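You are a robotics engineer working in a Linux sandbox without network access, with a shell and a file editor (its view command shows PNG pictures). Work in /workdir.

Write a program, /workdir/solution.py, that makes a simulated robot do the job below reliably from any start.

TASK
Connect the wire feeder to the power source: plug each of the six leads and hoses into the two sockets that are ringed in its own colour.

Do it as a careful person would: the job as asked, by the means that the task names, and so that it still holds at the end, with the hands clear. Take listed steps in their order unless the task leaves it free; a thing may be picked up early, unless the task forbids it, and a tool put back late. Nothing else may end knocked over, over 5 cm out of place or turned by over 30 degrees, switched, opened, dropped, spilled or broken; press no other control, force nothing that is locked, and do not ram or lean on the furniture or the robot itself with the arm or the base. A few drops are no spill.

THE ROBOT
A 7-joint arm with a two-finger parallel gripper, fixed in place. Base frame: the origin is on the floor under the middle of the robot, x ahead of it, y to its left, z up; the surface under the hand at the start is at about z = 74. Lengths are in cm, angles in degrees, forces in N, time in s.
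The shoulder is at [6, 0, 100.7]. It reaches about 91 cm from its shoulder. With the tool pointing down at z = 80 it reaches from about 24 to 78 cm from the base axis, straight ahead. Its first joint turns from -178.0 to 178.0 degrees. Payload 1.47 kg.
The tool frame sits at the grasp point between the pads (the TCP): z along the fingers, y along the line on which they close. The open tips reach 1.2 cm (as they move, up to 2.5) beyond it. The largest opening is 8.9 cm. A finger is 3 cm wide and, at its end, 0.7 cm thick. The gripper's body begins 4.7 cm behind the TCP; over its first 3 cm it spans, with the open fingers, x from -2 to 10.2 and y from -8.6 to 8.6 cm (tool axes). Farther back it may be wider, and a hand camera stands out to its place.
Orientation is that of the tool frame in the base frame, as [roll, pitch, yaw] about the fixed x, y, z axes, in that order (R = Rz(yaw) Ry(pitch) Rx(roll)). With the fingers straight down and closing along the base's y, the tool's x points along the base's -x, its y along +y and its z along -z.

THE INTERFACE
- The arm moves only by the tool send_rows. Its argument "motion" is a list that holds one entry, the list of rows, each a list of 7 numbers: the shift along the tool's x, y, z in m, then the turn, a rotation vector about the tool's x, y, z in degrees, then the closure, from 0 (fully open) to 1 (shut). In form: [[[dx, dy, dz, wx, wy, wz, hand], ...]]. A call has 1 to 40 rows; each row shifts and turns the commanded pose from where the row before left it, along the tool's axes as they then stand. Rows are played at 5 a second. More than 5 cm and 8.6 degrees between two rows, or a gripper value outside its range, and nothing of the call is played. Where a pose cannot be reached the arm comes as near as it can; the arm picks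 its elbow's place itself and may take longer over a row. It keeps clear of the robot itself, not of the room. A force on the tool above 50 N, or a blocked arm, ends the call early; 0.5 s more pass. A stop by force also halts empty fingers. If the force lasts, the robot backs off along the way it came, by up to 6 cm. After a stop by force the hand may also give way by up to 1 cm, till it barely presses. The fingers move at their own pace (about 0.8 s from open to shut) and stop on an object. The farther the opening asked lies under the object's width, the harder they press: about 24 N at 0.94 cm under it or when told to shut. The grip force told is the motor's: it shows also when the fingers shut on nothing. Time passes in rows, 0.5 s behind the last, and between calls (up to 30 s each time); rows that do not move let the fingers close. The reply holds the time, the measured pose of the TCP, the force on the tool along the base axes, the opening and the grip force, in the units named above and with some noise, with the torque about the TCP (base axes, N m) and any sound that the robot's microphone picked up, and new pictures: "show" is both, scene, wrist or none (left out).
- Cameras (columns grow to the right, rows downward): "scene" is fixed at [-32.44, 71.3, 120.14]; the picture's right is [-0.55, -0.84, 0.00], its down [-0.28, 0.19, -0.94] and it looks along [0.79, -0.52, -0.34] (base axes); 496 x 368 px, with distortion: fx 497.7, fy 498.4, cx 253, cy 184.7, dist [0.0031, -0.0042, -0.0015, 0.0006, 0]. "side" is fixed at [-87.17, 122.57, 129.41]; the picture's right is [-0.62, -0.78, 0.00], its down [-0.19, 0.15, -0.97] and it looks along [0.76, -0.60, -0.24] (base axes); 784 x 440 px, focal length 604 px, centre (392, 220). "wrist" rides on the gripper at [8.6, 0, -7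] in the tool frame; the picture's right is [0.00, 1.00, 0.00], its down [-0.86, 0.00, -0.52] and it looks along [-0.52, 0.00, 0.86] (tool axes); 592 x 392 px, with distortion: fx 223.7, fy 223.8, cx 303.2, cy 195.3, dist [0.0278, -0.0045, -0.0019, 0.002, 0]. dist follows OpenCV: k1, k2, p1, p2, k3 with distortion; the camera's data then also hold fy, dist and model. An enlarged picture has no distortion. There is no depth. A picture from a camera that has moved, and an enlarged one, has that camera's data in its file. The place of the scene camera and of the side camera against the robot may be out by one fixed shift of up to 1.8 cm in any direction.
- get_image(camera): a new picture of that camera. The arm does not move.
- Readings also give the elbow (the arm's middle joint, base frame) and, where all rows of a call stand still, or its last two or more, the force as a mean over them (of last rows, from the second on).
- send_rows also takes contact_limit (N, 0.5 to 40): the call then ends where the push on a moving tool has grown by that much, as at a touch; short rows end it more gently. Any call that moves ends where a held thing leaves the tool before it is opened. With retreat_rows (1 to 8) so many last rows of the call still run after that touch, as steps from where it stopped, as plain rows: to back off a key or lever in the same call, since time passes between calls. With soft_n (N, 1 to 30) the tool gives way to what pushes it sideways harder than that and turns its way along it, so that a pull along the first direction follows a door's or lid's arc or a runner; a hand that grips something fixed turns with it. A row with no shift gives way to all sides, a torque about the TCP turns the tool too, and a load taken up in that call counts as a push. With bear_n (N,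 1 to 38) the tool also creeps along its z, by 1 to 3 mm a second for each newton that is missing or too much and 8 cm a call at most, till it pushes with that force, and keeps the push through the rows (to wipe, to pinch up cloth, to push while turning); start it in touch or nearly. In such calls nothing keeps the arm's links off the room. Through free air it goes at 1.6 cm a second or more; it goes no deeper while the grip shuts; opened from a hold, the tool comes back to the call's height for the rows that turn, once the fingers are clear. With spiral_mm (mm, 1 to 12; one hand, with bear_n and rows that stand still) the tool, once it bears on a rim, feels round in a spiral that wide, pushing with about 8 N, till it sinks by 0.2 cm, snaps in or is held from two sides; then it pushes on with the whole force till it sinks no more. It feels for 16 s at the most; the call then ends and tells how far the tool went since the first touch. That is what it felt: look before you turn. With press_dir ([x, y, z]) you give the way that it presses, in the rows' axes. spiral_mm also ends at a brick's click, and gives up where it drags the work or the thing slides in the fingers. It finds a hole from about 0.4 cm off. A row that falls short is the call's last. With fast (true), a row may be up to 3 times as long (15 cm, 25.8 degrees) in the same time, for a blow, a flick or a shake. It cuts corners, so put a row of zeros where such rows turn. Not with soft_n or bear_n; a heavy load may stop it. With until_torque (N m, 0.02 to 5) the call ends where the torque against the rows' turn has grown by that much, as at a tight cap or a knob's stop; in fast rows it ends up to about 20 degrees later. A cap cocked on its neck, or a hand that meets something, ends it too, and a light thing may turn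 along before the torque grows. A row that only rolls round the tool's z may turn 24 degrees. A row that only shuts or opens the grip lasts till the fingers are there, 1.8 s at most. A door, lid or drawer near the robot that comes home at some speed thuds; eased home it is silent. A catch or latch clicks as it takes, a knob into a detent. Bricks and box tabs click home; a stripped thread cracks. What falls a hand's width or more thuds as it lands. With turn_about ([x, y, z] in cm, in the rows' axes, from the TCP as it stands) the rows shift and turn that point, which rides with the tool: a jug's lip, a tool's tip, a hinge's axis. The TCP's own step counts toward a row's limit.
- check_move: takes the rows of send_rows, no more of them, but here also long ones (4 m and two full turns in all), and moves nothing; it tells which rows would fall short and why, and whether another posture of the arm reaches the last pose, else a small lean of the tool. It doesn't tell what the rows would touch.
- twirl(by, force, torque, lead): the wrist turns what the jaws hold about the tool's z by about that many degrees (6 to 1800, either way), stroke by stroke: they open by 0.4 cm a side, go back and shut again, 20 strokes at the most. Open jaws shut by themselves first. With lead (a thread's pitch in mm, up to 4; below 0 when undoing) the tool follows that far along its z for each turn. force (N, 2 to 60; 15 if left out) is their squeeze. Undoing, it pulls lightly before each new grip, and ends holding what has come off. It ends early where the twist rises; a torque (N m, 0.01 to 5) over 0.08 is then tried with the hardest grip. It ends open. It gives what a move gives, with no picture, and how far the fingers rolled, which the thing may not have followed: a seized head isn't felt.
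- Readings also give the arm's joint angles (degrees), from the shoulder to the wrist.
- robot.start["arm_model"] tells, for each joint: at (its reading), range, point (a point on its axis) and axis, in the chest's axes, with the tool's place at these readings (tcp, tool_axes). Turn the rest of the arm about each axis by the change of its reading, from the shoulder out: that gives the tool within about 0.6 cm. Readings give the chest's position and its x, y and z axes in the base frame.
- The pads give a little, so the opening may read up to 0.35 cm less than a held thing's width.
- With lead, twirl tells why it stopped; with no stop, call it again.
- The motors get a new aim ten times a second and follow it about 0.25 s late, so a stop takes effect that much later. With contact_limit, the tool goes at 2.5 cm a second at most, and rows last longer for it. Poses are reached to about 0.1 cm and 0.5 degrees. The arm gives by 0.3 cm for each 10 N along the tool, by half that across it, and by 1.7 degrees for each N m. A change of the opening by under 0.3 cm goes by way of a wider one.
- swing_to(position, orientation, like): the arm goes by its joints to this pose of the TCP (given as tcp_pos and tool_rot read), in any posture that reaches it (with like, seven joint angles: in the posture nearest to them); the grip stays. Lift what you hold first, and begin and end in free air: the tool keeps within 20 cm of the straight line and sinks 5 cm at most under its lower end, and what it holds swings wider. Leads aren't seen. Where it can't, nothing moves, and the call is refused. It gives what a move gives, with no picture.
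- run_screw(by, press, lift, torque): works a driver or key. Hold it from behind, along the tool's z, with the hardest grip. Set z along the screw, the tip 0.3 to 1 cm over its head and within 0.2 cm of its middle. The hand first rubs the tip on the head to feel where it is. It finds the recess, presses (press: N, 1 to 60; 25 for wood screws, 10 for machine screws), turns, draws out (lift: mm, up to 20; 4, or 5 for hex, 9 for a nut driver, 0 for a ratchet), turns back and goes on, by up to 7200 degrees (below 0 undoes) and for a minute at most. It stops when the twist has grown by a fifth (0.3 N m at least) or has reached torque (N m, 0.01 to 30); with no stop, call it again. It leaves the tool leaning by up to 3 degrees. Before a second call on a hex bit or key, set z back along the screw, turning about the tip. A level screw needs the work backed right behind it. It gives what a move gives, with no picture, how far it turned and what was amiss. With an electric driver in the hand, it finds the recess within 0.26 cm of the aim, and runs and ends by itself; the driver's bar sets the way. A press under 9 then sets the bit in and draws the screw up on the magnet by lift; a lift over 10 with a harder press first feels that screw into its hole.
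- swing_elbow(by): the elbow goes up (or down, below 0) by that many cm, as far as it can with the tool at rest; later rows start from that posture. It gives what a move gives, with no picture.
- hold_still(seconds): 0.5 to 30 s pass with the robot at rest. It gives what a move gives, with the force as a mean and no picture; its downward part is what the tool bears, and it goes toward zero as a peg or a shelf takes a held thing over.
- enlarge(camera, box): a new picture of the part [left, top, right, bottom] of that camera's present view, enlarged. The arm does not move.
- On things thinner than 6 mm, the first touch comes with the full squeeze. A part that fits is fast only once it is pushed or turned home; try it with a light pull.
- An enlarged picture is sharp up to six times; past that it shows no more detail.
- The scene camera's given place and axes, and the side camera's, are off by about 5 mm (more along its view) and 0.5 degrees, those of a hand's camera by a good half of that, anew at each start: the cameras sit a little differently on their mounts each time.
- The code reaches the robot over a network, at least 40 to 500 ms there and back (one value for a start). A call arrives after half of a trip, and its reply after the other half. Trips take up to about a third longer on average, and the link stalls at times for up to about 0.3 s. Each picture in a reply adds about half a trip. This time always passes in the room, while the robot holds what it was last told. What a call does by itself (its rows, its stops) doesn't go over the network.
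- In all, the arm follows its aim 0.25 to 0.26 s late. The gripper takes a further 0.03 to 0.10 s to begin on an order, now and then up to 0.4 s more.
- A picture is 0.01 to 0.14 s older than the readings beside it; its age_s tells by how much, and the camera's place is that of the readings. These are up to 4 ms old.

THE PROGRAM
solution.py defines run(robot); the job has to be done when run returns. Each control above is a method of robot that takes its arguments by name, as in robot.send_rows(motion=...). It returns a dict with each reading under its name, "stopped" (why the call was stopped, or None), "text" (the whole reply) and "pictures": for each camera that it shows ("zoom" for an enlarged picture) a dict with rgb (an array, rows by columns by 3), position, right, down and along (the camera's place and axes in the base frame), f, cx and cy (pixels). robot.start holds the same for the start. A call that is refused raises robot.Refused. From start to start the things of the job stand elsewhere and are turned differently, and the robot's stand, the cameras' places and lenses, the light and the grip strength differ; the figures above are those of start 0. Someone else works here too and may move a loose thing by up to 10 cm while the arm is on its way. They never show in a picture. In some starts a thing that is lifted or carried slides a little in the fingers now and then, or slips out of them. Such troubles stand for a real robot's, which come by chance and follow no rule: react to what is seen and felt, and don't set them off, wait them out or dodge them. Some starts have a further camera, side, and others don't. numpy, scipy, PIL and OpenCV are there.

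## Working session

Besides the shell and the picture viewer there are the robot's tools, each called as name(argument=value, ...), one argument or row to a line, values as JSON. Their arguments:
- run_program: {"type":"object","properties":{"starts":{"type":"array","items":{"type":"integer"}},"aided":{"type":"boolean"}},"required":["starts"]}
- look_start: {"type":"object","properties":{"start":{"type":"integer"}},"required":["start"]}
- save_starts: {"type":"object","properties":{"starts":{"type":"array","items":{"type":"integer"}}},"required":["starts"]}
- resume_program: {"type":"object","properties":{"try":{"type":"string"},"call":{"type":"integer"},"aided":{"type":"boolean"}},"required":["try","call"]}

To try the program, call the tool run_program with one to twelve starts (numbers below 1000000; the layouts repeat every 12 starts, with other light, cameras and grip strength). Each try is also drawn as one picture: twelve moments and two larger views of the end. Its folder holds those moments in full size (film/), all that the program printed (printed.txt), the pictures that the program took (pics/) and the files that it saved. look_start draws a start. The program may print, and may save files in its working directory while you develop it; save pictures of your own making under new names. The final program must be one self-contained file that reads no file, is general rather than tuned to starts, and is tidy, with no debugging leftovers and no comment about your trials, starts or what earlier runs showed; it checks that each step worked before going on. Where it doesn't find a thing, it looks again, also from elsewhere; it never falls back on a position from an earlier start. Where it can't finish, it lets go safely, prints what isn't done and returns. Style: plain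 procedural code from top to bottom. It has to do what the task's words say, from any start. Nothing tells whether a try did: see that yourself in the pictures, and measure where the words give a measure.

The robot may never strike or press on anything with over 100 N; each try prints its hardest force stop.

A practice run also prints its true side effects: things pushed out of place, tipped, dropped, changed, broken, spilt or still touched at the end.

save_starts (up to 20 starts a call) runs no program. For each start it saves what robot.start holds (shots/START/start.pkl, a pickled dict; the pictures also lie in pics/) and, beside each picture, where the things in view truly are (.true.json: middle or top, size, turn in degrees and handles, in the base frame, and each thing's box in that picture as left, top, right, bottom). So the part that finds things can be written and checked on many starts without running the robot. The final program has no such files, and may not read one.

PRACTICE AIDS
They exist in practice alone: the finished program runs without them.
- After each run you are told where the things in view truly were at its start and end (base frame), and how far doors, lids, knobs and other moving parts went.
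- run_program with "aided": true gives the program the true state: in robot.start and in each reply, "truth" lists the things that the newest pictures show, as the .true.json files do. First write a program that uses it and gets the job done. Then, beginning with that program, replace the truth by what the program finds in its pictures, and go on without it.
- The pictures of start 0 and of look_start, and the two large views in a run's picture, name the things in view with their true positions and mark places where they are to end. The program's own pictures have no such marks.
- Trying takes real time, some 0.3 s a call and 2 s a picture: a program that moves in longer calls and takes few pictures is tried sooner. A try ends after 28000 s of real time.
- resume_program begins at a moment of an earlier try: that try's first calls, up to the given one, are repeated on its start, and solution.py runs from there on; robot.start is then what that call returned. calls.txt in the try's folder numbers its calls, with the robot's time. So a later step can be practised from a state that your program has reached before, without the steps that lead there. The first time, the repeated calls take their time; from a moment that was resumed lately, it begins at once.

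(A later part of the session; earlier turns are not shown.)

```bash
cd /workdir && cat src/c_pictures.py src/d_units.py
```

```text
# ---------------------------------------------------------------- pictures

def as_view(picture, hand):
    """A wrist picture with its lens, the hand's pose and a map of how well each pixel fits each colour."""
    lens = np.array([[picture["f"], 0.0, picture["cx"]], [0.0, picture.get("fy", picture["f"]), picture["cy"]], [0.0, 0.0, 1.0]])
    view = SimpleNamespace(rgb=np.asarray(picture["rgb"]), lens=lens, dist=np.array(picture.get("dist", [0.0] * 5), float),
                           hand=hand, opening=S.reply["width"], given_place=np.array(picture["position"], float),
                           given_axes=np.array([picture["right"], picture["down"], picture["along"]], float))
    view.maps = colour_maps(view.rgb, picture["f"])
    return remount(view, S.mount)


def remount(view, mount):
    """Correct the camera's given pose by a shift and a turn along its own axes."""
    view.place = view.given_place + mount[:3] @ view.given_axes
    view.axes = Rotation.from_rotvec(mount[3:], degrees=True).as_matrix() @ view.given_axes
    return view


def look(at=None):
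    """A picture from the wrist; with points to look at, an enlarged one that holds them."""
    if at is None:
        stand(show="wrist")
        S.wrist = as_view(S.reply["pictures"]["wrist"], measured_pose())
        return S.wrist
    height, width = S.wrist.rgb.shape[:2]
    position, axes = measured_pose()
    pixels = project(S.wrist, (at - position) @ axes @ S.wrist.hand[1].T + S.wrist.hand[0])
    low, high = pixels.min(axis=0), pixels.max(axis=0)
    size = np.array([width, height]) * np.clip(np.max((high - low) / [width, height]), 1.0 / 6.0, 1.0)
    corner = np.clip((low + high - size) / 2.0, 0.0, np.array([width, height]) - size)
    reply = S.robot.enlarge(camera="wrist", box=[int(v) for v in (*corner, *(corner + size))])
    return as_view(reply["pictures"]["zoom"], (position, axes))


def balanced(rgb):
    """Hue, saturation and value of a picture, with its colour cast taken out by the look of the wooden bench."""
    image = cv2.GaussianBlur(rgb.astype(np.float32) / 255.0, (0, 0), 0.6)
    hue, saturation, value = cv2.split(cv2.cvtColor(image, cv2.COLOR_RGB2HSV))
    wood = (np.abs(hue - 33.0) < 12.0) & (np.abs(saturation - 0.38) < 0.22) & (np.abs(value - 0.62) < 0.32)
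    if wood.mean() > 0.05:
        pixels = image[wood & (saturation > 0.75 * np.percentile(saturation[wood], 80))]
        gains = WOOD_COLOUR / np.median(pixels / pixels[:, :1], axis=0)
        S.gains = (gains / gains.mean()).astype(np.float32)
    return cv2.split(cv2.cvtColor(image * S.gains, cv2.COLOR_RGB2HSV))


def colour_maps(rgb, focal_length):
    """For each colour of lead, and for brass, wood and the light panel, how well each pixel fits it, from 0 to 1."""
    hue, saturation, value = balanced(rgb)
    gleam = ramp(value, 0.6, 0.9)       # a highlight keeps a thing's hue but pales it

    def near_hue(middle, spread):
        return ramp(np.abs(wrap(hue - middle)), spread + 3.0, spread - 3.0)

    def coloured(least):
        return ramp(saturation, least - 0.07, least + 0.07) * ramp(value, 0.15, 0.3)

    maps = dict(red=near_hue(0.0, 19.0) * coloured(0.42 - 0.17 * gleam),
                yellow=near_hue(61.0, 18.0) * coloured(0.45 - 0.2 * gleam * ramp(hue, 46.0, 51.0)),
                green=near_hue(128.0, 40.0) * coloured(0.26), blue=near_hue(223.0, 24.0) * coloured(0.33),
                purple=near_hue(283.0, 33.0) * coloured(0.25),
                black=ramp(value, 0.85, 0.68) * ramp(saturation - 0.012 / (value + 0.01), 0.23, 0.13),
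                dark=ramp(value, 0.48, 0.33),
                brass=np.maximum(near_hue(42.0, 18.0) * coloured(0.54), near_hue(55.0, 12.0) * ramp(value, 0.85, 0.95) * coloured(0.15)),
                wood=near_hue(34.0, 9.0) * ramp(np.abs(saturation - 0.39), 0.22, 0.14),
                panel=ramp(saturation, 0.3, 0.2) * ramp(value, 0.3, 0.42))
    maps = {name: fit.astype(np.float32) for name, fit in maps.items()}
    glare, streak = ramp(value, 0.85, 0.95) * (1.0 - maps["wood"]), np.ones((2 * int(focal_length / 45.0) + 1,) * 2, np.uint8)
    for colour in COLOURS[1:]:          # a streak of glare takes the colour of what lies on both sides of it
        maps[colour] = np.maximum(maps[colour], glare * cv2.morphologyEx(maps[colour], cv2.MORPH_CLOSE, streak))
    maps["brass"] = cv2.morphologyEx(maps["brass"], cv2.MORPH_CLOSE, np.ones((2 * int(focal_length / 100.0) + 1,) * 2, np.uint8))
    return maps


def project(view, points):
    """Pixels of points (any leading shape); far outside the picture for points that the lens cannot see."""
    local = (points - view.place) @ view.axes.T
    depth = np.maximum(local[..., 2], 1e-3)
    x, y = np.clip(local[..., 0] / depth, -2.0, 2.0), np.clip(local[..., 1] / depth, -2.0, 2.0)
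    k1, k2, p1, p2, k3 = view.dist
    r2 = x * x + y * y
    radial = 1.0 + r2 * (k1 + r2 * (k2 + r2 * k3))
    x, y = x * radial + 2 * p1 * x * y + p2 * (r2 + 2 * x * x), y * radial + p1 * (r2 + 2 * y * y) + 2 * p2 * x * y
    return np.stack([view.lens[0, 0] * x + view.lens[0, 2], view.lens[1, 1] * y + view.lens[1, 2]], axis=-1)


def rays(view, pixels):
    flat = cv2.undistortPoints(np.array(pixels, float).reshape(-1, 1, 2), view.lens, view.dist).reshape(-1, 2)
    return unit_vector(np.c_[flat, np.ones(len(flat))] @ view.axes)


def at_height(view, pixels, height):
    """Where the rays through these pixels meet a level plane."""
    directions = rays(view, pixels)
    return view.place + directions * ((height - view.place[2]) / np.minimum(directions[:, 2:], -1e-3))


def sample(image, pixels, outside=0.0):
    return ndimage.map_coordinates(image, [pixels[..., 1].ravel(), pixels[..., 0].ravel()], order=1,
                                   cval=outside).reshape(pixels.shape[:-1])


def covered_by(view, clouds, margin):
    """The pixels that these convex clouds of points cover."""
    mask = np.zeros(view.rgb.shape[:2], np.uint8)
    for cloud in clouds:
        cloud = cloud[(cloud - view.place) @ view.axes[2] > 1.0]
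        if len(cloud) > 3:
            cv2.fillConvexPoly(mask, cv2.convexHull(np.round(project(view, cloud)).astype(np.int32)), 1)
    return ndimage.maximum_filter(mask, 2 * int(margin) + 1) > 0


# ---------------------------------------------------------------- the units

def on_unit(unit, depth, left, height):
    """Points given by their depth behind the panel and their place left of and above the socket row's middle."""
    depth, left, height = (np.asarray(v, float)[..., None] for v in (depth, left, height))
    return unit.middle + depth * level(unit.heading) + left * level(unit.heading + 90.0) + height * UP


def in_unit(unit, points):
    """Depth behind the panel, place to the left and height over the table of these points."""
    offset = points - unit.middle
    return offset @ level(unit.heading), offset @ level(unit.heading + 90.0), offset[..., 2] + SOCKET_HEIGHT


def room_from_units(points, seated_plugs=False):
    """The distance of each point from the nearer unit, and if asked from the plugs that stand out of it."""
    room = np.full(points.shape[:-1], 100.0)
    for unit in S.units:
        depth, left, height = in_unit(unit, points)
        boxes = [(0.0, LEDGE_DEPTH, 0.0, LEDGE_HALF_WIDTH, LEDGE_HEIGHT), (LEDGE_DEPTH, LEDGE_DEPTH + CASE_DEPTH, 0.0, CASE_HALF_WIDTH, CASE_HEIGHT)]
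        if seated_plugs:
            boxes += [(-SEATED_LENGTH, 0.0, socket_left(unit, colour), BODY_RADIUS, SOCKET_HEIGHT + BODY_RADIUS) for colour in unit.filled]
        for front, back, middle, half_width, top in boxes:
            gaps = np.stack([np.maximum(front - depth, depth - back), np.abs(left - middle) - half_width, height - top])
            room = np.minimum(room, np.linalg.norm(np.maximum(gaps, 0.0), axis=0) + np.minimum(gaps.max(axis=0), 0.0))
    return room


def hidden_by_units(view, points):
    """Which of these points have a ledge between them and the camera."""
    sight = view.place - points
    hidden = np.zeros(points.shape[:-1], bool)
    for height in (LEDGE_HEIGHT, LEDGE_HEIGHT / 2.0):
        share = np.clip((S.table + height - 0.1 - points[..., 2:]) / sight[..., 2:], 0.0, 1.0)
        hidden |= room_from_units(points + share * sight) < 0.0
    return hidden


def socket_left(unit, colour):
    return SLOTS[unit.colours.index(colour)]


def socket_of(unit, colour):
    return on_unit(unit, 0.0, socket_left(unit, colour), 0.0)


def floor_under(points):
    """The height of the bench or ledge under each point."""
    floor = np.full(points.shape[:-1], S.table)
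    for unit in S.units:
        depth, left, _ = in_unit(unit, points)
        floor[(depth > 0.0) & (np.abs(left) < LEDGE_HALF_WIDTH + 0.5)] = S.table + LEDGE_HEIGHT
    return floor


def ring_colours(view, unit):
    """How well each of the unit's six rings fits each colour in this view."""
    around = np.radians(np.arange(0, 360, 45))
    pixels = project(view, on_unit(unit, 0.0, SLOTS[:, None] + 1.2 * np.cos(around), 1.2 * np.sin(around)))
    fits = np.stack([sample(view.maps[name], pixels).mean(axis=1) for name in ("dark",) + COLOURS[1:]], axis=1)
    fits[:, 0] *= 1.0 - fits[:, 1:].max(axis=1)
    return fits


def find_rows(view):
    """Rows of six rings of different colours on a light panel, with a score up to 1 for each."""
    blobs = []
    for colour in COLOURS[1:]:
        _, _, stats, middles = cv2.connectedComponentsWithStats((view.maps[colour] > 0.5).astype(np.uint8))
        for area, pixel in zip(stats[1:, cv2.CC_STAT_AREA], middles[1:]):
            point = at_height(view, pixel, S.table + SOCKET_HEIGHT)[0]
            size = area * (np.linalg.norm(point - view.place) / view.lens[0, 0]) ** 2
            if 1.0 < size < 40.0 and np.linalg.norm(point - SHOULDER) < 110.0:
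                blobs.append(point)
    rows = []
    for first, second in itertools.combinations(blobs, 2):
        span = np.linalg.norm(second - first)
        steps = int(round(span / 5.0))
        if not 2 <= steps <= 5 or abs(span - 5.0 * steps) > 0.4 * steps:
            continue
        heading = heading_of(second - first) - 90.0
        if (first - view.place) @ level(heading) < 0.0:
            heading += 180.0
        for slot in range(6 - steps):
            middle = (first + second) / 2.0 - (SLOTS[slot] + 2.5 * steps) * level(heading + 90.0)
            row = SimpleNamespace(middle=middle, heading=wrap(heading), colours=[], filled=set())
            bare = on_unit(row, 0.0, SLOTS[:, None] + [-2.5, 2.5, 0.0], [0.0, 0.0, -2.8])
            panel = sample(view.maps["panel"], project(view, bare)).mean(axis=1)
            if panel.mean() > 0.5:
                fits = ring_colours(view, row) * panel[:, None]
                row.score = fits[optimize.linear_sum_assignment(-fits)].mean()
                rows.append(row)
    return rows


def best_rows(rows):
    """The two best rows that stand apart, the left one first."""
    chosen = []
    for row in sorted(rows, key=lambda row: -row.score):
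        if row.score > 0.55 and len(chosen) < 2 and all(np.linalg.norm(row.middle - other.middle) > 31.0 for other in chosen):
            chosen.append(row)
    return sorted(chosen, key=lambda row: -azimuth(row.middle))


def ring_middle(view, unit, slot):
    """The pixel of one ring's middle, from a circle fitted to its outline on the panel; None if it is not plainly seen."""
    middle = on_unit(unit, 0.0, SLOTS[slot], 0.0)
    if unit_vector(middle - view.place) @ level(unit.heading) < 0.35:
        return None
    image = view.rgb.astype(np.float32)
    around = np.radians(np.arange(0, 360, 7.5))
    outward = np.c_[np.cos(around), np.sin(around)]
    offset = np.zeros(2)
    for reach in (0.75, 0.5, 0.3):
        radii = RING_RADIUS + np.linspace(-reach, reach, 31)
        flat = offset + outward[:, None] * radii[:, None]
        pixels = project(view, on_unit(unit, 0.0, SLOTS[slot] + flat[..., 0], flat[..., 1]))
        profiles = np.stack([sample(image[..., channel], pixels, np.nan) for channel in range(3)], axis=-1)
        if np.isnan(profiles).any():
            return None
        ring, panel = np.median(profiles[:, :3], axis=(0, 1)), np.median(profiles[:, -3:], axis=(0, 1))
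        contrast = np.linalg.norm(ring - panel)
        if contrast < 35.0:
            return None
        inside = (profiles - panel) @ (ring - panel) / contrast ** 2
        plain = (np.abs(inside[:, 0] - 1.0) < 0.45) & (np.abs(inside[:, -1]) < 0.45)
        if plain.sum() < 20:
            return None
        inside = (inside - inside[:, -1:]) / np.maximum(inside[:, :1] - inside[:, -1:], 0.1)
        edge = (radii[0] + 2.0 * reach * np.clip(inside, 0.0, 1.0).mean(axis=1))[plain]
        fit = optimize.least_squares(lambda p: edge - outward[plain] @ p[:2] - p[2], [0.0, 0.0, RING_RADIUS],
                                     loss="cauchy", f_scale=0.03)
        offset = offset + fit.x[:2]
    if np.sum(np.abs(fit.fun) < 0.05) < 34 or abs(fit.x[2] - RING_RADIUS) > 0.15:
        return None
    return project(view, on_unit(unit, 0.0, SLOTS[slot] + offset[0], offset[1]))


def measure_units(views):
    """Fit both units and the camera's mounting to the rings in these views; tells whether the fit is sound."""
    for _ in range(3):
        seen = [(view, index, slot, ring_middle(view, unit, slot))
                for view in views for index, unit in enumerate(S.units) for slot in range(6)]
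        seen = [entry for entry in seen if entry[3] is not None]
        if not seen:
            return False

        def misfit(values):
            S.mount = values[:6].copy()
            for unit, (x, y, heading) in zip(S.units, values[7:].reshape(2, 3)):
                unit.middle, unit.heading = np.array([x, y, values[6]]), heading
            for view in views:
                remount(view, S.mount)
            errors = [project(view, on_unit(S.units[index], 0.0, SLOTS[slot], 0.0)) - pixel for view, index, slot, pixel in seen]
            return np.r_[np.ravel(errors), 0.3 * S.mount]

        guess = np.r_[S.mount, S.units[0].middle[2], np.ravel([[*unit.middle[:2], unit.heading] for unit in S.units])]
        errors = misfit(optimize.least_squares(misfit, guess, loss="soft_l1", f_scale=0.3).x)[:-6]
    counts = [[sum(entry[0] is view and entry[1] == index for entry in seen) for view in views] for index in range(2)]
    return all(sum(count >= 3 for count in row) >= 2 for row in counts) and np.median(np.abs(errors)) < 0.4
```

```bash
cd /workdir && cat src/e_plugs.py
```

```text
# ---------------------------------------------------------------- finding plugs

def seated_plug(unit, colour, gap):
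    """A plug as it sits in this unit's socket of its colour, with its body this far off the panel."""
    middle = socket_of(unit, colour) - (BODY_HALF_LENGTH + gap) * level(unit.heading)
    return SimpleNamespace(colour=colour, middle=middle, axis=level(unit.heading))


def loose_things(view):
    """Keep in the view's maps only what may be a loose lead: not the hand, the labels or the seated plugs."""
    position, axes = view.hand
    hidden = covered_by(view, [position + part @ axes.T for part in hand_parts(view.opening)[:12]], view.lens[0, 0] / 60.0)
    corners = np.array(list(itertools.product((-1.0, 1.0), repeat=3))).T
    for unit in S.units:
        for colour, left in zip(unit.colours, SLOTS):
            label = on_unit(unit, 1.25 + 0.8 * corners[0], left + 2.3 * corners[1], LEDGE_HEIGHT - SOCKET_HEIGHT)
            for name in (colour, "brass"):
                view.maps[name][covered_by(view, [label], 1)] = 0.0
            if colour in unit.filled:
                hidden |= covered_by(view, [on_unit(unit, 2.5 * corners[0] - 2.5, left + corners[1], corners[2])], 1)
    for fit in view.maps.values():
        fit[hidden] = 0.0
    view.maps["seen"] = (~hidden).astype(np.float32)
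    return view


def plan_of(view, around, half_size, height, scale):
    """The view's maps redrawn from above, for things at this height over the bench or a ledge."""
    steps = np.arange(-half_size * scale, half_size * scale + 1) / scale
    points = np.stack(np.broadcast_arrays(around[0] + steps[None, :], around[1] + steps[:, None], 0.0), axis=-1)
    points[..., 2] = floor_under(points) + height
    pixels = project(view, points).astype(np.float32)
    usable = ~hidden_by_units(view, points) & (np.linalg.norm((points - view.place)[..., :2], axis=-1) < 1.3 * (view.place[2] - points[..., 2]))
    blur = max(0.1, 0.4 * view.lens[0, 0] / (view.place[2] - S.table) / scale)
    maps = {name: cv2.remap(cv2.GaussianBlur(fit, (0, 0), blur), pixels[..., 0], pixels[..., 1], cv2.INTER_LINEAR) * usable
            for name, fit in view.maps.items()}
    on_ledge = points[..., 2] > S.table + LEDGE_HEIGHT
    maps["bare"] = np.where(on_ledge, maps["seen"] - np.max([maps[colour] for colour in COLOURS[1:]], axis=0), maps["wood"])
    return points, maps


def find_plugs(view, colours, around, half_size):
    """Plugs of these colours that lie within half_size of a point, by matching their shape from above."""
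    scale = 4
    points, maps = plan_of(view, around, half_size, BODY_RADIUS, scale)
    x, y = np.meshgrid(*[np.arange(-4 * scale, 4 * scale + 1) / scale] * 2)
    headings = np.arange(0.0, 360.0, 12.0)
    scores = {colour: [] for colour in colours}
    for heading in headings:
        along, across = x * level(heading)[0] + y * level(heading)[1], np.abs(y * level(heading)[0] - x * level(heading)[1])

        def mean_in(name, rear, front, inner, outer):
            zone = ((along >= rear) & (along <= front) & (across >= inner) & (across <= outer)).astype(np.float32)
            return cv2.filter2D(maps[name], -1, zone / zone.sum(), borderType=cv2.BORDER_CONSTANT)

        pin = np.minimum(1.3 * (mean_in("brass", 2.0, 3.1, 0.0, 0.35) - 0.7 * mean_in("brass", 2.2, 3.4, 0.9, 1.4)), 1.0)
        boot = np.minimum(1.3 * mean_in("black", -2.8, -2.0, 0.0, 0.35), 1.0)
        for colour in colours:
            body = mean_in(colour, -1.6, 1.6, 0.0, 0.75) - 0.5 * mean_in(colour, -1.8, 2.6, 1.2, 1.8)
            scores[colour].append(ramp(body, 0.3, 0.95) * (0.4 + 0.35 * pin + 0.25 * boot if colour != "black" else 0.15 + 0.7 * pin + 0.15 * boot))
    plugs = []
    on_bench = ramp(cv2.blur(maps["bare"], (8 * scale + 1, 8 * scale + 1)), 0.05, 0.2)
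    for colour in colours:
        best, turn = on_bench * np.max(scores[colour], axis=0), np.argmax(scores[colour], axis=0)
        if colour == "black":       # on the dark ledge only the pin would show
            best[points[..., 2] > S.table + LEDGE_HEIGHT] *= 0.55
        for _ in range(4):
            cell = np.unravel_index(np.argmax(best), best.shape)
            if best[cell] > 0.25:
                plugs.append(SimpleNamespace(colour=colour, middle=points[cell].copy(), axis=level(headings[turn[cell]]), score=float(best[cell])))
            best[np.linalg.norm((points - points[cell])[..., :2], axis=-1) < 1.7] = 0.0
    return plugs


def find_lead(view, colour):
    """Stretches of this colour's lead that lie with room for a finger on either side."""
    scale = 5
    points, maps = plan_of(view, view.place, 26.0, 0.4, scale)
    x, y = np.meshgrid(*[np.arange(-3 * scale, 3 * scale + 1) / scale] * 2)
    headings = np.arange(0.0, 180.0, 10.0)
    scores = []
    for heading in headings:
        along, across = np.abs(x * level(heading)[0] + y * level(heading)[1]), np.abs(y * level(heading)[0] - x * level(heading)[1])
        lead, beside = (along <= 1.6) & (across <= 0.2), (along <= 1.6) & (across >= 0.7) & (across <= 1.5)
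        scores.append(ramp(cv2.filter2D(maps[colour], -1, lead / lead.sum() - beside / beside.sum()), 0.2, 0.8)
                      * ramp(cv2.filter2D(maps["bare"], -1, beside / beside.sum()), 0.55, 0.95))
    best, turn = np.max(scores, axis=0), np.argmax(scores, axis=0)
    if colour == "black":       # it cannot be told from the units' own dark parts
        best[room_from_units(points) < 1.5] = 0.0
    stretches = []
    while best.max() > 0.5 and len(stretches) < 150:
        cell = np.unravel_index(np.argmax(best), best.shape)
        stretches.append(SimpleNamespace(middle=points[cell] + (BODY_RADIUS - 0.4) * UP, axis=level(headings[turn[cell]]), score=float(best[cell])))
        best[np.linalg.norm((points - points[cell])[..., :2], axis=-1) < 0.9] = 0.0
    return stretches


def outline_fit(view, fit, middle, axis, half_length, radius, ends, widths, sides=True):
    """How sharply a map falls off across the outline of a cylinder; ends tells which of its ends count."""
    pixels = []
    for grow in np.r_[-widths, widths]:
        sight = middle - view.place
        side = unit_vector(np.cross(axis, sight))
        away = np.cross(side, axis)
        spread = (radius + grow) / np.sqrt(1.0 - (radius / (sight @ away)) ** 2)
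        along = np.linspace(-0.85, 0.85, 9)[:, None] * half_length * axis
        points = [middle + along + spread * side, middle + along - spread * side] if sides else []
        around = np.radians(np.linspace(-60.0, 60.0, 8))[:, None]
        for end in ends:
            face = middle + end * (half_length + grow) * axis
            outward = -np.sign(end * (face - view.place) @ axis) * away
            points.append(face + 0.9 * radius * (np.sin(around) * side + np.cos(around) * outward))
        pixels.append(np.vstack(points))
    values = sample(fit, project(view, np.array(pixels)))
    return values[:len(widths)].mean() - values[len(widths):].mean()


def plug_fit(views, plug, widths):
    """How well the outlines of a plug's body and pin agree with the views, up to 1."""
    half_pin = PIN_LENGTH[plug.colour] / 2.0
    pin = plug.middle + (BODY_HALF_LENGTH + half_pin) * plug.axis
    return np.mean([0.7 * outline_fit(view, view.maps[plug.colour], plug.middle, plug.axis, BODY_HALF_LENGTH, BODY_RADIUS, (-1, 1), widths)
                    + 0.3 * outline_fit(view, view.maps["brass"], pin, plug.axis, half_pin, PIN_RADIUS[plug.colour], (1,), widths)
                    for view in views])


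def refine_plug(views, plug):
    """The lying plug's place and heading that agree best with views from two sides."""
    def posed(values):
        return SimpleNamespace(colour=plug.colour, middle=plug.middle + values[:3], axis=level(heading_of(plug.axis) + 20.0 * values[3]))

    values = np.zeros(4)
    for widths, size in ((np.array([0.12, 0.35]), 0.4), (np.array([0.04, 0.1, 0.18]), 0.12)):
        result = optimize.minimize(lambda v: 0.02 * v[2] ** 2 - plug_fit(views, posed(v), widths), values, method="Nelder-Mead",
                                   options=dict(initial_simplex=values + np.vstack([np.zeros(4), size * np.eye(4)]), xatol=0.01, fatol=0.002))
        values = result.x
    found = posed(values)
    found.middle[2] += np.clip(floor_under(found.middle[None])[0] + BODY_RADIUS - found.middle[2], -0.5, 0.5)
    found.score = -float(result.fun)
    return found


def plug_outlines(view, plug, spin):
    """The outlines of a plug's body and pin in a view, as convex polygons."""
    side = unit_vector(np.cross(UP, plug.axis))
    end, corner = BODY_HALF_LENGTH, BODY_RADIUS / np.cos(np.pi / 8.0)
    tip, pin = end + PIN_LENGTH[plug.colour], PIN_RADIUS[plug.colour]
    outlines = []
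    for count, sections in ((8, ((-end, corner - CHAMFER), (CHAMFER - end, corner), (end - CHAMFER, corner), (end, corner - CHAMFER))),
                            (24, ((end, pin), (tip - CHAMFER, pin), (tip, pin - CHAMFER)))):
        around = spin + (np.arange(count)[:, None] + 0.5) * 2.0 * np.pi / count
        spokes = np.cos(around) * side + np.sin(around) * np.cross(plug.axis, side)
        pixels = project(view, np.vstack([plug.middle + along * plug.axis + radius * spokes for along, radius in sections]))
        outlines.append(pixels[cv2.convexHull(pixels.astype(np.float32), returnPoints=False)[:, 0]])
    return outlines


def normals_of(outline):
    return unit_vector((np.roll(outline, -1, axis=0) - outline)[:, ::-1] * [1.0, -1.0])


def outside_of(outline, pixels):
    """How far each pixel lies outside a convex polygon."""
    return np.max(np.sum((pixels[:, None] - outline) * normals_of(outline), axis=-1), axis=1)


def edges_near(image, outline, reach):
    """For points all round an outline, the nearest strong edge within reach pixels, and its strength."""
    lengths = np.r_[0.0, np.cumsum(np.linalg.norm(np.roll(outline, -1, axis=0) - outline, axis=1))]
    marks = np.arange(0.0, lengths[-1], 3.0)
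    sides = np.searchsorted(lengths, marks, side="right") - 1
    normals = normals_of(outline)[sides]
    points = outline[sides] + (marks - lengths[sides])[:, None] * normals[:, ::-1] * [-1.0, 1.0]
    offsets = np.arange(-reach, reach + 0.1, 0.25)
    inner, outer = (np.stack([sample(image[..., channel], points[:, None] + (offsets + way)[:, None] * normals[:, None], np.nan)
                              for channel in range(3)], axis=-1) for way in (-1.0, 1.0))
    steps = np.nan_to_num(np.linalg.norm(outer - inner, axis=-1))
    best = np.argmax(steps * np.exp(-0.5 * (offsets / reach) ** 2), axis=1)
    return points + offsets[best, None] * normals, steps[np.arange(len(best)), best]


def fit_held_plug(view, colour, middle, lean, spin):
    """From a guess, the held plug's middle in the tool frame, its lean from the tool's x and the share of its outline that fits."""
    position, axes = view.hand
    image = cv2.GaussianBlur(np.sqrt(view.rgb.astype(np.float32) / 255.0), (0, 0), 0.8)
    priors = np.array([3.0, 10.0, 3.0, 100.0, 30.0, 10.0])    # for the shifts, the lean, the sideways slant and the spin

    def posed(values):
        axis = unit_vector(np.array([np.cos(np.radians(lean) + values[3]), values[4], np.sin(np.radians(lean) + values[3])]))
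        return SimpleNamespace(colour=colour, middle=position + axes @ (middle + values[:3]), axis=axes @ axis)

    def misfit(values):
        outlines = plug_outlines(view, posed(values), spin + values[5])
        return np.r_[outside_of(outlines[0], edges[0]), outside_of(outlines[1], edges[1]), priors * values]

    slides = np.arange(-1.5, 1.51, 0.1)[:, None] * np.array([np.cos(np.radians(lean)), 0.0, np.sin(np.radians(lean)), 0.0, 0.0, 0.0])
    values = max(slides, key=lambda slide: plug_fit([view], posed(slide), np.array([0.06, 0.2])))
    for reach in np.array([0.25, 0.18, 0.12, 0.07, 0.045, 0.045]) * view.lens[0, 0] / 12.0:
        outlines = plug_outlines(view, posed(values), spin + values[5])
        found = [edges_near(image, outline, reach) for outline in outlines]
        edges = [pixels[(strength > 0.04) & (outside_of(other, pixels) > 3.0)] for (pixels, strength), other in zip(found, outlines[::-1])]
        for _ in range(3):
            errors = misfit(values)
            slopes = np.stack([(misfit(values + 1e-3 * way) - errors) / 1e-3 for way in np.eye(6)], axis=1)
            weights = np.r_[1.0 / np.hypot(1.0, errors[:-6] / max(0.6, reach / 4.0)), np.ones(6)]
            values = values - np.linalg.lstsq(slopes * weights[:, None], errors * weights, rcond=None)[0]
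    share = np.sum(np.exp(-(misfit(values)[:-6] / 0.8) ** 2)) / sum(len(pixels) for pixels, _ in found)
    return middle + values[:3] * [1.0, 0.0, 1.0], lean + float(np.degrees(values[3])), float(share)


def seat_gap(view, unit, colour):
    """How far the plug in this socket stands off the panel; None if there is no plug of its colour."""
    gaps = np.arange(-0.3, 1.65, 0.05)
    seats = [seated_plug(unit, colour, gap) for gap in gaps]
    fits = [outline_fit(view, view.maps[colour], seat.middle, seat.axis, BODY_HALF_LENGTH, BODY_RADIUS, (-1,), np.array([0.08, 0.2]), sides=False)
            for seat in seats]
    seat = seats[int(np.argmax(fits))]
    body = seat.middle + np.linspace(-1.4, 1.0, 9)[:, None, None] * seat.axis + np.array([[-0.6], [0.0], [0.6]]) * np.cross(UP, seat.axis)
    present = max(fits) > 0.15 and sample(view.maps[colour] - view.maps["wood"], project(view, body)).mean() > 0.25
    return float(gaps[np.argmax(fits)]) if present else None
```

```bash
cd /workdir && cat src/f_survey.py
```

```text
# ---------------------------------------------------------------- getting about and looking round

def room_for_hand(position, axes, opening=3.0):
    return room_from_units(position + np.vstack(hand_parts(opening)) @ axes.T, seated_plugs=True).min()


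def cleared(position, angles):
    """The nearest position toward the robot where the hand, turned this way, has room and is within reach."""
    for _ in range(25):
        if room_for_hand(position, hand_axes(*angles)) < 1.5:
            position = position - level(S.bench.heading)
        elif not in_reach(position, hand_axes(*angles)):
            position = position - level(azimuth(position))
        else:
            break
    return position


def way_to(position, angles, step):
    """Poses that lead to this one and keep off the units."""
    here = hand_angles(S.axes)
    wanted = min(1.5, room_for_hand(S.position, S.axes) - 0.2, room_for_hand(position, hand_axes(*angles)) - 0.2)
    turns = wrap(here[0] - azimuth(S.position)), wrap(angles[0] - azimuth(position))
    for detour in (0.0, 3.0, 6.0, 10.0, 15.0):
        away = -detour * level(S.bench.heading)
        stops = [(S.position + away, here), (position + away, angles), (position, angles)]
        if turns[0] * turns[1] < 0.0 and min(np.abs(turns)) > 30.0 and max(np.abs(turns)) < 150.0:
            halfway = (S.position + position) / 2.0 + away
            stops.insert(1, (halfway, (azimuth(halfway), 10.0, 0.0)))
        poses = poses_through(stops if detour else stops[1:-1], step)
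        if min(room_for_hand(*pose) for pose in poses) > wanted:
            break
    return poses + poses[-1:]


def shake_free():
    """Give way to a lead that has caught on the empty hand, and draw the spread fingers up out of it."""
    closure, angles = S.closure, (hand_angles(S.axes)[0], 0.0, 0.0)
    low = S.position + 12.0 * unit_vector(np.array(S.reply["wrist_force"]))
    low[2] = max(low[2], S.table + CARRY_HEIGHT + 2.0)
    carry(way_to(cleared(low, angles), angles, 4.0))
    set_opening(5.0)
    carry(way_to(cleared(S.position + 14.0 * UP, angles), angles, 4.0))
    S.closure = closure


def travel(position, angles, step=4.0):
    """Go to a pose in free air; tells whether the hand got there."""
    for last in (False, True):
        if carry(way_to(position, angles, step)):
            return True
        if last or S.closure == 1.0:
            return False
        if S.reply["stopped"]:
            S.wary = True
            shake_free()
        elif not reset_posture():
            return False


def arm_is_wound():
    """Whether the shoulder or the wrist has drifted so far from the plain posture that a joint may meet its end."""
    joints = S.reply["joint angles"]
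    return abs(joints[0] - azimuth(S.position)) > 80.0 or abs(joints[4]) > 110.0 or joints[5] < -10.0


def reset_posture():
    """Bring the arm to its plain posture in the open, in front of the units."""
    side = azimuth(S.position)
    position = SHOULDER * [1.0, 1.0, 0.0] + 34.0 * level(side) + (S.table + 30.0) * UP
    if not carry(poses_through([(position, hand_angles(S.axes))])) and S.reply["stopped"]:
        return False
    return room_for_hand(S.position, S.axes) > 8.0 and (swing(position, (side, 0.0, 0.0))
                                                        or swing(position + 8.0 * level(side) + 12.0 * UP, (side, 45.0, 0.0)))


def go_above(point, heading, height, tilt=25.0):
    """Put the camera this high above a point, or as near to that as the units allow."""
    angles = (azimuth(point) + np.clip(wrap(heading - azimuth(point)), -140.0, 140.0), tilt, 0.0)
    position = cleared(point + height * UP - hand_axes(*angles) @ CAMERA, angles)
    for _ in range(2):
        if arm_is_wound():
            reset_posture()
        if travel(position, angles) and not arm_is_wound():
            break


def rough_rows():
    """Rows of sockets in the pictures of the start; the hand's camera is the better judge of their distance."""
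    rows = []
    for camera, picture in S.reply["pictures"].items():
        for row in find_rows(as_view(picture, measured_pose())):
            row.score *= 1.0 if camera == "wrist" else 0.9
            rows.append(row)
    return rows


def take_units(units):
    """Work with these units from now on."""
    S.units = units
    if len(units) == 2:
        S.bench = SimpleNamespace(middle=(units[0].middle + units[1].middle) / 2.0, heading=heading_of(units[0].middle - units[1].middle) - 90.0)
    elif units:
        S.bench = units[0]


def search_units(rough):
    """Look in front of the roughly placed units, then beside them, then all round, till both rows are plainly seen."""
    rows = []
    take_units(rough)
    side = -np.sign(S.reply["joint angles"][6])
    places = [(on_unit(unit, -21.0, 0.0, 0.0), unit.heading + 90.0 * side) for unit in rough[::int(side)]]
    places += [(on_unit(unit, -21.0, 22.0 * way, 0.0), unit.heading + 90.0 * way) for unit in rough for way in (1.0, -1.0)]
    places += [(np.array([*SHOULDER[:2], S.table + SOCKET_HEIGHT]) + 35.0 * level(way), way + 90.0) for way in (90.0, 55.0, 20.0, -15.0, -50.0)]
    for point, heading in places:
        go_above(point, heading, 32.0, tilt=31.0)
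        rows += find_rows(look())
        found = best_rows(rows)
        if len(found) == 2 and min(unit.score for unit in found) > 0.87:
            break
        take_units(best_rows(found + [unit for unit in rough if all(np.linalg.norm(unit.middle - row.middle) > 31.0 for row in found)]))
    take_units(found)
    return len(found) == 2


def bench_views(depth=-16.0):
    """Wide views from above, from end to end of the bench, beginning at the end that the hand faces."""
    side = np.sign(wrap(hand_angles(S.axes)[0] - S.bench.heading))
    views = []
    for along in (27.0 * side, 2.0 * side, -2.0 * side, -27.0 * side):
        go_above(on_unit(S.bench, depth, along, 0.0), S.bench.heading + 90.0 * np.sign(along), 29.0, tilt=31.0)
        views.append(look())
    return views


def panel_view(unit):
    """A view of a unit's rings from close by, with the hand rolled toward them."""
    side = 1.0 if unit is S.units[0] else -1.0
    angles = (unit.heading + 90.0 * side, 25.0, -40.0 * side)
    travel(cleared(on_unit(unit, -12.0, -3.0 * side, 7.0), angles), angles)
    return look()


def find_units(rough):
    """Find and measure both units and note the plugs round them; tells whether that worked."""
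    for depth in (-16.0, -20.0, -13.0):
        if search_units(rough):
            first, second = S.units[::int(np.sign(wrap(hand_angles(S.axes)[0] - S.bench.heading)))]
            views = [panel_view(first), *bench_views(depth), panel_view(second)]
            if measure_units(views):
                S.table = S.units[0].middle[2] - SOCKET_HEIGHT
                take_units(S.units)
                worst = 1.0
                for unit in S.units:
                    fits = np.sort([ring_colours(view, unit) for view in views], axis=0)[-2:].mean(axis=0)
                    slots, colours = optimize.linear_sum_assignment(-fits)
                    unit.colours, worst = [COLOURS[index] for index in colours], min(worst, fits[slots, colours].min())
                if worst > 0.5:
                    for view in views[1:-1]:
                        note_plugs(view)
                    return True
        rough, S.mount = S.units, np.zeros(6)
    return False


def open_sockets(colour):
    return [unit for unit in S.units if colour not in unit.filled]


def setbacks_of(plug, way=None):
    """How often a go at this plug, in this way or in any, has left it lying about where it lies now."""
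    return sum(colour == plug.colour and way in (None, used) and np.linalg.norm(place - plug.middle) < 3.0 for colour, place, used in S.setbacks)


def still_there(view, plug):
    """A noted plug's score after a view: the same if out of sight, less if something lies there, none if the place is bare."""
    ends = plug.middle + np.array([[-3.5], [0.0], [3.5]]) * plug.axis
    if (sample(view.maps["seen"], project(view, ends)).min() < 0.5 or hidden_by_units(view, ends).any()
            or np.linalg.norm((plug.middle - view.place)[:2]) > 0.75 * (view.place[2] - plug.middle[2])):
        return plug.score
    body = plug.middle + np.linspace(-1.4, 1.4, 8)[:, None, None] * plug.axis + np.array([[-0.6], [0.0], [0.6]]) * np.cross(UP, plug.axis)
    covered = sample(np.max([view.maps[colour] for colour in COLOURS], axis=0), project(view, body)).mean() > 0.65
    return plug.score - 0.25 if covered else 0.0


def note_plugs(view):
    """Bring the list of loose plugs up to date with a wide view."""
    colours = [colour for colour in COLOURS if open_sockets(colour)]
    found, kept = find_plugs(loose_things(view), colours, view.place, 34.0), S.plugs
    for plug in found:
        plug.score -= 0.15 * setbacks_of(plug, inspect) + 0.05 * setbacks_of(plug)
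    for plug in kept:
        plug.score = still_there(view, plug)
    S.plugs = []
    for plug in sorted(kept + found, key=lambda plug: -plug.score - 0.3 * (plug.score > 0.65 and any(plug is new for new in found))):
        rivals = [other for other in S.plugs if other.colour == plug.colour]
        apart = all(np.linalg.norm((other.middle - plug.middle)[:2]) > (3.0 if other.colour == plug.colour else 1.3) for other in S.plugs)
        if plug.colour == "black":      # a shadow or a boot beside another plug's pin looks much like a black plug
            apart &= all(np.linalg.norm((other.middle - plug.middle + 2.6 * (other.axis - plug.axis))[:2]) > 0.9 for other in S.plugs)
        if plug.score > 0.4 and apart and len(rivals) < len(open_sockets(plug.colour)) and np.linalg.norm(plug.middle - SHOULDER) < 95.0:
            S.plugs.append(plug)


def forget(plug):
    S.plugs = [other for other in S.plugs if other is not plug]


def survey(depth):
    views = bench_views(depth)
    for view in views:
        note_plugs(view)
    return views


def lies_free(view, plug):
    """Whether there is bare bench for wide open fingers on both sides of a plug."""
    along, across = np.meshgrid(np.linspace(-2.0, 1.0, 16), np.linspace(BODY_RADIUS + 0.2, 2.2, 8))
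    sides = plug.middle - 0.4 * UP + along[..., None] * plug.axis + np.array([across, -across])[..., None] * np.cross(UP, plug.axis)
    return sample(view.maps["wood"], project(view, sides)).mean(axis=(1, 2)).min() > 0.95


def inspect(plug):
    """Find a noted plug again and measure it from two sides; gives it with a wide view of its surroundings, or None."""
    aside = level(heading_of(plug.axis) + 90.0)
    aside *= np.sign((on_unit(S.bench, -18.0, 0.0, 0.0) - plug.middle) @ level(S.bench.heading) * (aside @ level(S.bench.heading)) + 1e-6)
    go_above(plug.middle + 8.0 * aside - 4.0 * plug.axis, heading_of(plug.axis), 27.0)
    wide = look()
    note_plugs(wide)
    near = [other for other in S.plugs if other.colour == plug.colour and np.linalg.norm(other.middle - plug.middle) < 14.0]
    plug = min(near, key=lambda other: np.linalg.norm(other.middle - plug.middle), default=plug)
    forget(plug)
    go_above(plug.middle, heading_of(plug.axis), 20.0, tilt=GRIP_TILT)
    close = loose_things(look(at=plug.middle + 6.5 * np.array([level(heading_of(plug.axis) + turn) for turn in (0.0, 90.0, 180.0, 270.0)])))
    found = [other for other in find_plugs(close, [plug.colour], plug.middle, 9.0)
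             if other.score > 0.4 or np.linalg.norm(other.middle - plug.middle + 2.0 * (other.axis - plug.axis)) < 1.2]
    if not found:
        return None
    seen = max(found, key=lambda other: other.score)
    views = [wide, close] if np.linalg.norm(seen.middle - plug.middle) < 2.5 else [close]
    plug = refine_plug(views, seen)
    if plug.score < 0.25:
        return None
    plug.score, plug.lies_free = max(seen.score, 0.5), lies_free(close, plug)
    S.plugs.append(plug)
    return plug, wide
```

```bash
cd /workdir && cat src/g_handling.py
```

```text
# ---------------------------------------------------------------- taking hold

def tips_below(tilt):
    """How far the fingers' lowest corner lies under the TCP."""
    return TIP_REACH * np.cos(np.radians(tilt)) + FINGER_HALF_WIDTH * np.sin(np.radians(abs(tilt)))


def plan_grip(plug, tilt, roll, opening, turned=False):
    """The hand's pose to grip a plug's body, as deep as the floor lets the fingers go."""
    angles = (heading_of(plug.axis) + 180.0 * turned, tilt, roll)
    axes, floor = hand_axes(*angles), floor_under(plug.middle[None])[0]
    lift = axes @ [np.sin(np.radians(tilt)), 0.0, -np.cos(np.radians(tilt))]
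    position = plug.middle - GRIP_BEHIND * tilt / GRIP_TILT * level(angles[0]) + (tips_below(tilt) - GRIP_DEPTH) * lift
    outer = opening / 2.0 + FINGER_THICKNESS
    corners = position + np.array([(x, y, TIP_REACH) for x in (-FINGER_HALF_WIDTH, FINGER_HALF_WIDTH) for y in (-outer, outer)]) @ axes.T
    rise = max(0.0, floor + 0.05 - corners[:, 2].min()) / lift[2]
    return SimpleNamespace(position=position + rise * lift, angles=angles, lift=lift, opening=opening, depth=GRIP_DEPTH - rise)


def grip_has_room(grip):
    axes = hand_axes(*grip.angles)
    return (abs(wrap(grip.angles[0] - azimuth(grip.position))) < 150.0 and in_reach(grip.position + 2.0 * grip.lift, axes)
            and min(room_for_hand(grip.position + rise * grip.lift, axes, grip.opening) for rise in (0.3, 2.0, 4.0)) > 0.2)


def hemmed_in(plug):
    """Whether another plug lies where a finger would come down."""
    for other in S.plugs:
        offsets = other.middle - plug.middle + np.linspace(-1.8, 1.8, 7)[:, None] * other.axis
        if other is not plug and np.any((np.abs(offsets @ plug.axis + 0.4) < 1.6) & (np.abs(offsets @ np.cross(UP, plug.axis)) < 2.35)):
            return True
    return False


def grip_to_insert(plug, opening):
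    """A full grip with which the plug can go straight to its socket; None if there is no room for one."""
    for tilt, roll in itertools.product((GRIP_TILT, 30.0), (0.0, 5.0, -5.0)):
        grip = plan_grip(plug, tilt, roll, opening)
        if grip_has_room(grip):
            return grip
    return None


def upright_grip(thing, opening, most_roll):
    """A nearly upright grip on a plug or a stretch of lead, either way round and rolled as little as can be."""
    ways = sorted((False, True), key=lambda turned: abs(wrap(heading_of(thing.axis) + 180.0 * turned - azimuth(thing.middle))) > 125.0)
    for roll, side, tilt, turned in itertools.product(np.linspace(0.0, most_roll, 6), (1.0, -1.0), (0.0, 10.0, 20.0, 30.0, 40.0), ways):
        grip = plan_grip(thing, tilt, side * roll, opening, turned)
        if grip_has_room(grip):
            return grip
    return None


def grip_on_lead(view, colour, near, within):
    """A grip on the lead of this colour where it lies free, close to a point; None if there is no room for one."""
    stretches = [stretch for stretch in find_lead(view, colour) if np.linalg.norm(stretch.middle - near) < within
                 and all(np.linalg.norm(stretch.middle - plug.middle) > 3.6 for plug in S.plugs if plug.colour == colour)]
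    for stretch in sorted(stretches, key=lambda stretch: np.linalg.norm(stretch.middle - near) / 10.0 - stretch.score):
        grip = upright_grip(stretch, LEAD_GRIP, 15.0)
        if grip is not None:
            return grip
    return None


def take_hold(grip, widths):
    """Go down, shut the fingers and check that they hold a thing of the right width; if not, let go again."""
    S.closure = closure_for(grip.opening)
    if not travel(grip.position + 3.0 * grip.lift, grip.angles):
        return False
    S.wary = True
    move((grip.position, grip.angles), step=0.4, contact_limit=6.0)
    if grip.depth - (measured_pose()[0] - grip.position) @ grip.lift > -0.15:
        set_opening(0.0)
        if widths[0] < S.reply["width"] < widths[1]:
            return True
    let_go(grip.lift, grip.opening + 0.3)
    return False


def rise(way):
    """Go up to the carrying height, setting out along this way."""
    angles, first = hand_angles(S.axes), S.position + 2.5 * way
    second = first + max(0.0, S.table + CARRY_HEIGHT + 2.0 - first[2]) * UP
    return carry(poses_through([(first, angles), (cleared(second, angles), angles)], step=1.8))


def let_go(way=UP, opening=2.9):
    set_opening(opening)
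    rise(way)


def holding(least=1.4):
    return S.reply["width"] > least


def free_spot(view, colour, near, heading):
    """The nearest place to a point where a plug with this heading would lie on bare bench, with room for the hand."""
    scale = 2
    points, maps = plan_of(view, near, 20.0, 0.4, scale)
    x, y = np.meshgrid(*[np.arange(-5 * scale, 5 * scale + 1) / scale] * 2)
    zone = (np.abs(x * level(heading)[0] + y * level(heading)[1]) <= 3.5) & (np.abs(y * level(heading)[0] - x * level(heading)[1]) <= 2.5)
    free = cv2.filter2D(np.minimum(maps["wood"] + maps[colour], 1.0), -1, zone / zone.sum(), borderType=cv2.BORDER_CONSTANT)
    radius = np.linalg.norm((points - SHOULDER)[..., :2], axis=-1)
    cost = (70.0 * (1.0 - free) + np.linalg.norm((points - near)[..., :2], axis=-1) + 30.0 * (points[..., 2] > S.table + 1.0)
            + 10.0 * np.maximum(0.0, 8.5 - room_from_units(points, seated_plugs=True)) + 4.0 * np.maximum(0.0, np.abs(radius - 48.0) - 21.0))
    cost += 3.0 * np.maximum(0.0, -19.0 - in_unit(S.bench, points)[0])
    for other in S.plugs:
        if other.colour != colour:
            cost += 3.0 * np.maximum(0.0, 6.0 - np.linalg.norm(points - other.middle, axis=-1))
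            if np.linalg.norm(other.middle - near) < 4.0:
                cost += 20.0 * ((points - near) @ (other.middle - near) > 0.0)
    for unit in S.units:
        if colour in unit.filled:
            cost += 5.0 * np.maximum(0.0, np.linalg.norm(points - socket_of(unit, colour), axis=-1) - SLACK_SPAN)
    return points[np.unravel_index(np.argmin(cost), cost.shape)] * [1.0, 1.0, 0.0] + S.table * UP


def put_down(spot, heading, tilt):
    """Lay what the fingers hold on the bench at a spot, and let go."""
    angles = (heading, tilt, 0.0)
    if travel(cleared(spot + max(7.0, S.position[2] - spot[2]) * UP, angles), angles, step=2.5):
        travel(cleared(spot + (tips_below(tilt) + 2.5) * UP, angles), angles, step=2.0)
    if holding(0.15):
        shift((floor_under(S.position[None])[0] + tips_below(tilt) + 0.1 - S.position[2]) * UP, step=0.4, contact_limit=4.0)
    let_go()


def fetch(grip, widths, spot, heading):
    """Move a plug or its lead to a better place; tells whether the fingers got hold of it."""
    if not take_hold(grip, widths):
        return False
    carry(poses_through([(S.position + 4.0 * grip.lift, grip.angles)], step=1.0))
    if not holding(0.15):
        let_go()
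        return False
    put_down(spot, heading, min(grip.angles[1], 30.0))
    return True


# ---------------------------------------------------------------- plugging in

def along_plug(lean):
    """The way that a held plug points, in the tool frame."""
    return np.array([np.cos(np.radians(lean)), 0.0, np.sin(np.radians(lean))])


def measure_hold(hold):
    """Look at how the plug sits between the fingers; tells whether it can go into a socket like that."""
    position, axes = measured_pose()
    view = look(at=position + (hold.middle + np.array([[-3.0], [4.9]]) * along_plug(hold.lean)) @ axes.T)
    fits = [fit_held_plug(view, hold.colour, hold.middle, hold.lean + change, spin)
            for change, spin in itertools.product((0.0, -6.0, 6.0, -12.0, 12.0), (0.0, np.pi / 8.0))]
    hold.middle, hold.lean, share = max(fits, key=lambda fit: fit[2] - 0.012 * abs(fit[1] - hold.lean))
    ahead_of_fingers = (hold.middle - [FINGER_HALF_WIDTH, 0.0, TIP_REACH]) @ along_plug(hold.lean) + BODY_HALF_LENGTH
    return share > 0.22 and LEAST_TILT - 3.0 < hold.lean < 42.0 and ahead_of_fingers > -0.4


def pose_at_socket(unit, hold, gap):
    """The hand's pose that puts the held plug in line with its socket, its body this far off the panel."""
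    angles = (unit.heading, max(hold.lean, LEAST_TILT), 0.0)
    front = hold.middle + BODY_HALF_LENGTH * along_plug(hold.lean)
    return socket_of(unit, hold.colour) - PIN_PLAY * UP - gap * level(unit.heading) - hand_axes(*angles) @ front, angles


def gap_left(unit, hold):
    return float((pose_at_socket(unit, hold, 0.0)[0] - measured_pose()[0]) @ level(unit.heading))


def push_home(unit, hold):
    """Push the held plug into its socket; tells whether it snapped in."""
    move(pose_at_socket(unit, hold, -0.3 - PUSH / STIFFNESS), step=0.25, contact_limit=PUSH)
    return "snap" in S.reply["text"]


def feel_home(unit, hold):
    """Touch the socket's rim, feel round for the hole and push; tells whether the plug snapped in."""
    move(pose_at_socket(unit, hold, PIN_LENGTH[hold.colour] - 0.6), step=0.2, contact_limit=3.0)
    stand(5, bear_n=13.0, spiral_mm=6.0, press_dir=[float(part) for part in level(unit.heading) @ S.axes])
    S.position, S.axes = measured_pose()
    snapped = "snap" in S.reply["text"]
    if snapped or gap_left(unit, hold) < PIN_LENGTH[hold.colour] - 0.3:
        shift(2.6 * level(unit.heading), step=0.25, contact_limit=PUSH - 13.0 if snapped else PUSH)
    return snapped or "snap" in S.reply["text"]


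def grip_at_socket(unit, colour, gap):
    """The full grip on a plug that stands this far out of its socket."""
    plug = seated_plug(unit, colour, gap)
    return plug, plan_grip(plug, GRIP_TILT, 0.0, 3.0)


def regrip(unit, hold):
    """Take a fresh, full grip on a plug that has entered but sticks."""
    plug, grip = grip_at_socket(unit, hold.colour, max(gap_left(unit, hold), 0.0) + 0.3)
    set_opening(grip.opening)
    play(poses_through([(grip.position, grip.angles)] * 2, step=0.5))
    set_opening(0.0)
    return hold_on(plug)


def holds_fast(unit):
    """Pull lightly on the plug, in small steps; tells whether it stayed in."""
    inward = level(unit.heading)
    for _ in range(6):
        pull = float(np.array(S.reply["wrist_force"]) @ inward)
        if pull > 4.5:
            shift(pull / STIFFNESS * inward)
            return True
        play([(S.position - (min(7.0 - pull, 25.0) / STIFFNESS - 0.05) * inward, S.axes)] * 3)
    return False


def release(unit):
    let_go(unit_vector(UP - 0.45 * level(unit.heading)))
    S.wary = bool(S.reply["stopped"])


def insert(unit, hold):
    """Bring the held plug to its socket, push it home, try it and let go; tells whether it sits."""
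    pin = PIN_LENGTH[hold.colour]
    position, angles = pose_at_socket(unit, hold, pin + 2.5)
    travel(position + (CARRY_HEIGHT - SOCKET_HEIGHT) * UP, angles, step=2.5)
    if not (holding() and travel(position, angles, step=1.3)):
        return False
    for seat, last in ((push_home, False), (feel_home, False), (feel_home, True)):
        if not (holding() and measure_hold(hold)):
            return False
        poses = poses_through([pose_at_socket(unit, hold, pin + 0.6)], step=1.0)
        play(poses + poses[-1:])
        snapped = seat(unit, hold)
        entered = snapped or gap_left(unit, hold) < pin - 0.6
        if entered and not snapped and holding():
            hold = regrip(unit, hold)
            snapped = holding() and push_home(unit, hold)
        if (snapped or entered and last) and holding() and holds_fast(unit):
            release(unit)
            return True
        move(pose_at_socket(unit, hold, pin + 2.5), step=0.5)
    return False


def hold_on(plug):
    """How a plug that has just been gripped sits in the hand."""
    position, axes = measured_pose()
    along = plug.axis @ axes
    return SimpleNamespace(colour=plug.colour, middle=(plug.middle - position) @ axes * [1.0, 0.0, 1.0],
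                           lean=float(np.degrees(np.arctan2(along[2], along[0]))))


def reseat(unit, colour, gap):
    """Grip a plug that stands proud of its socket and push it home; if it sticks, ease it back and push again."""
    plug, grip = grip_at_socket(unit, colour, gap)
    if take_hold(grip, (1.5, 2.2)):
        hold = hold_on(plug)
        if not push_home(unit, hold):
            move(pose_at_socket(unit, hold, PIN_LENGTH[colour] - 0.4), step=0.3)
            push_home(unit, hold)
        release(unit)
```

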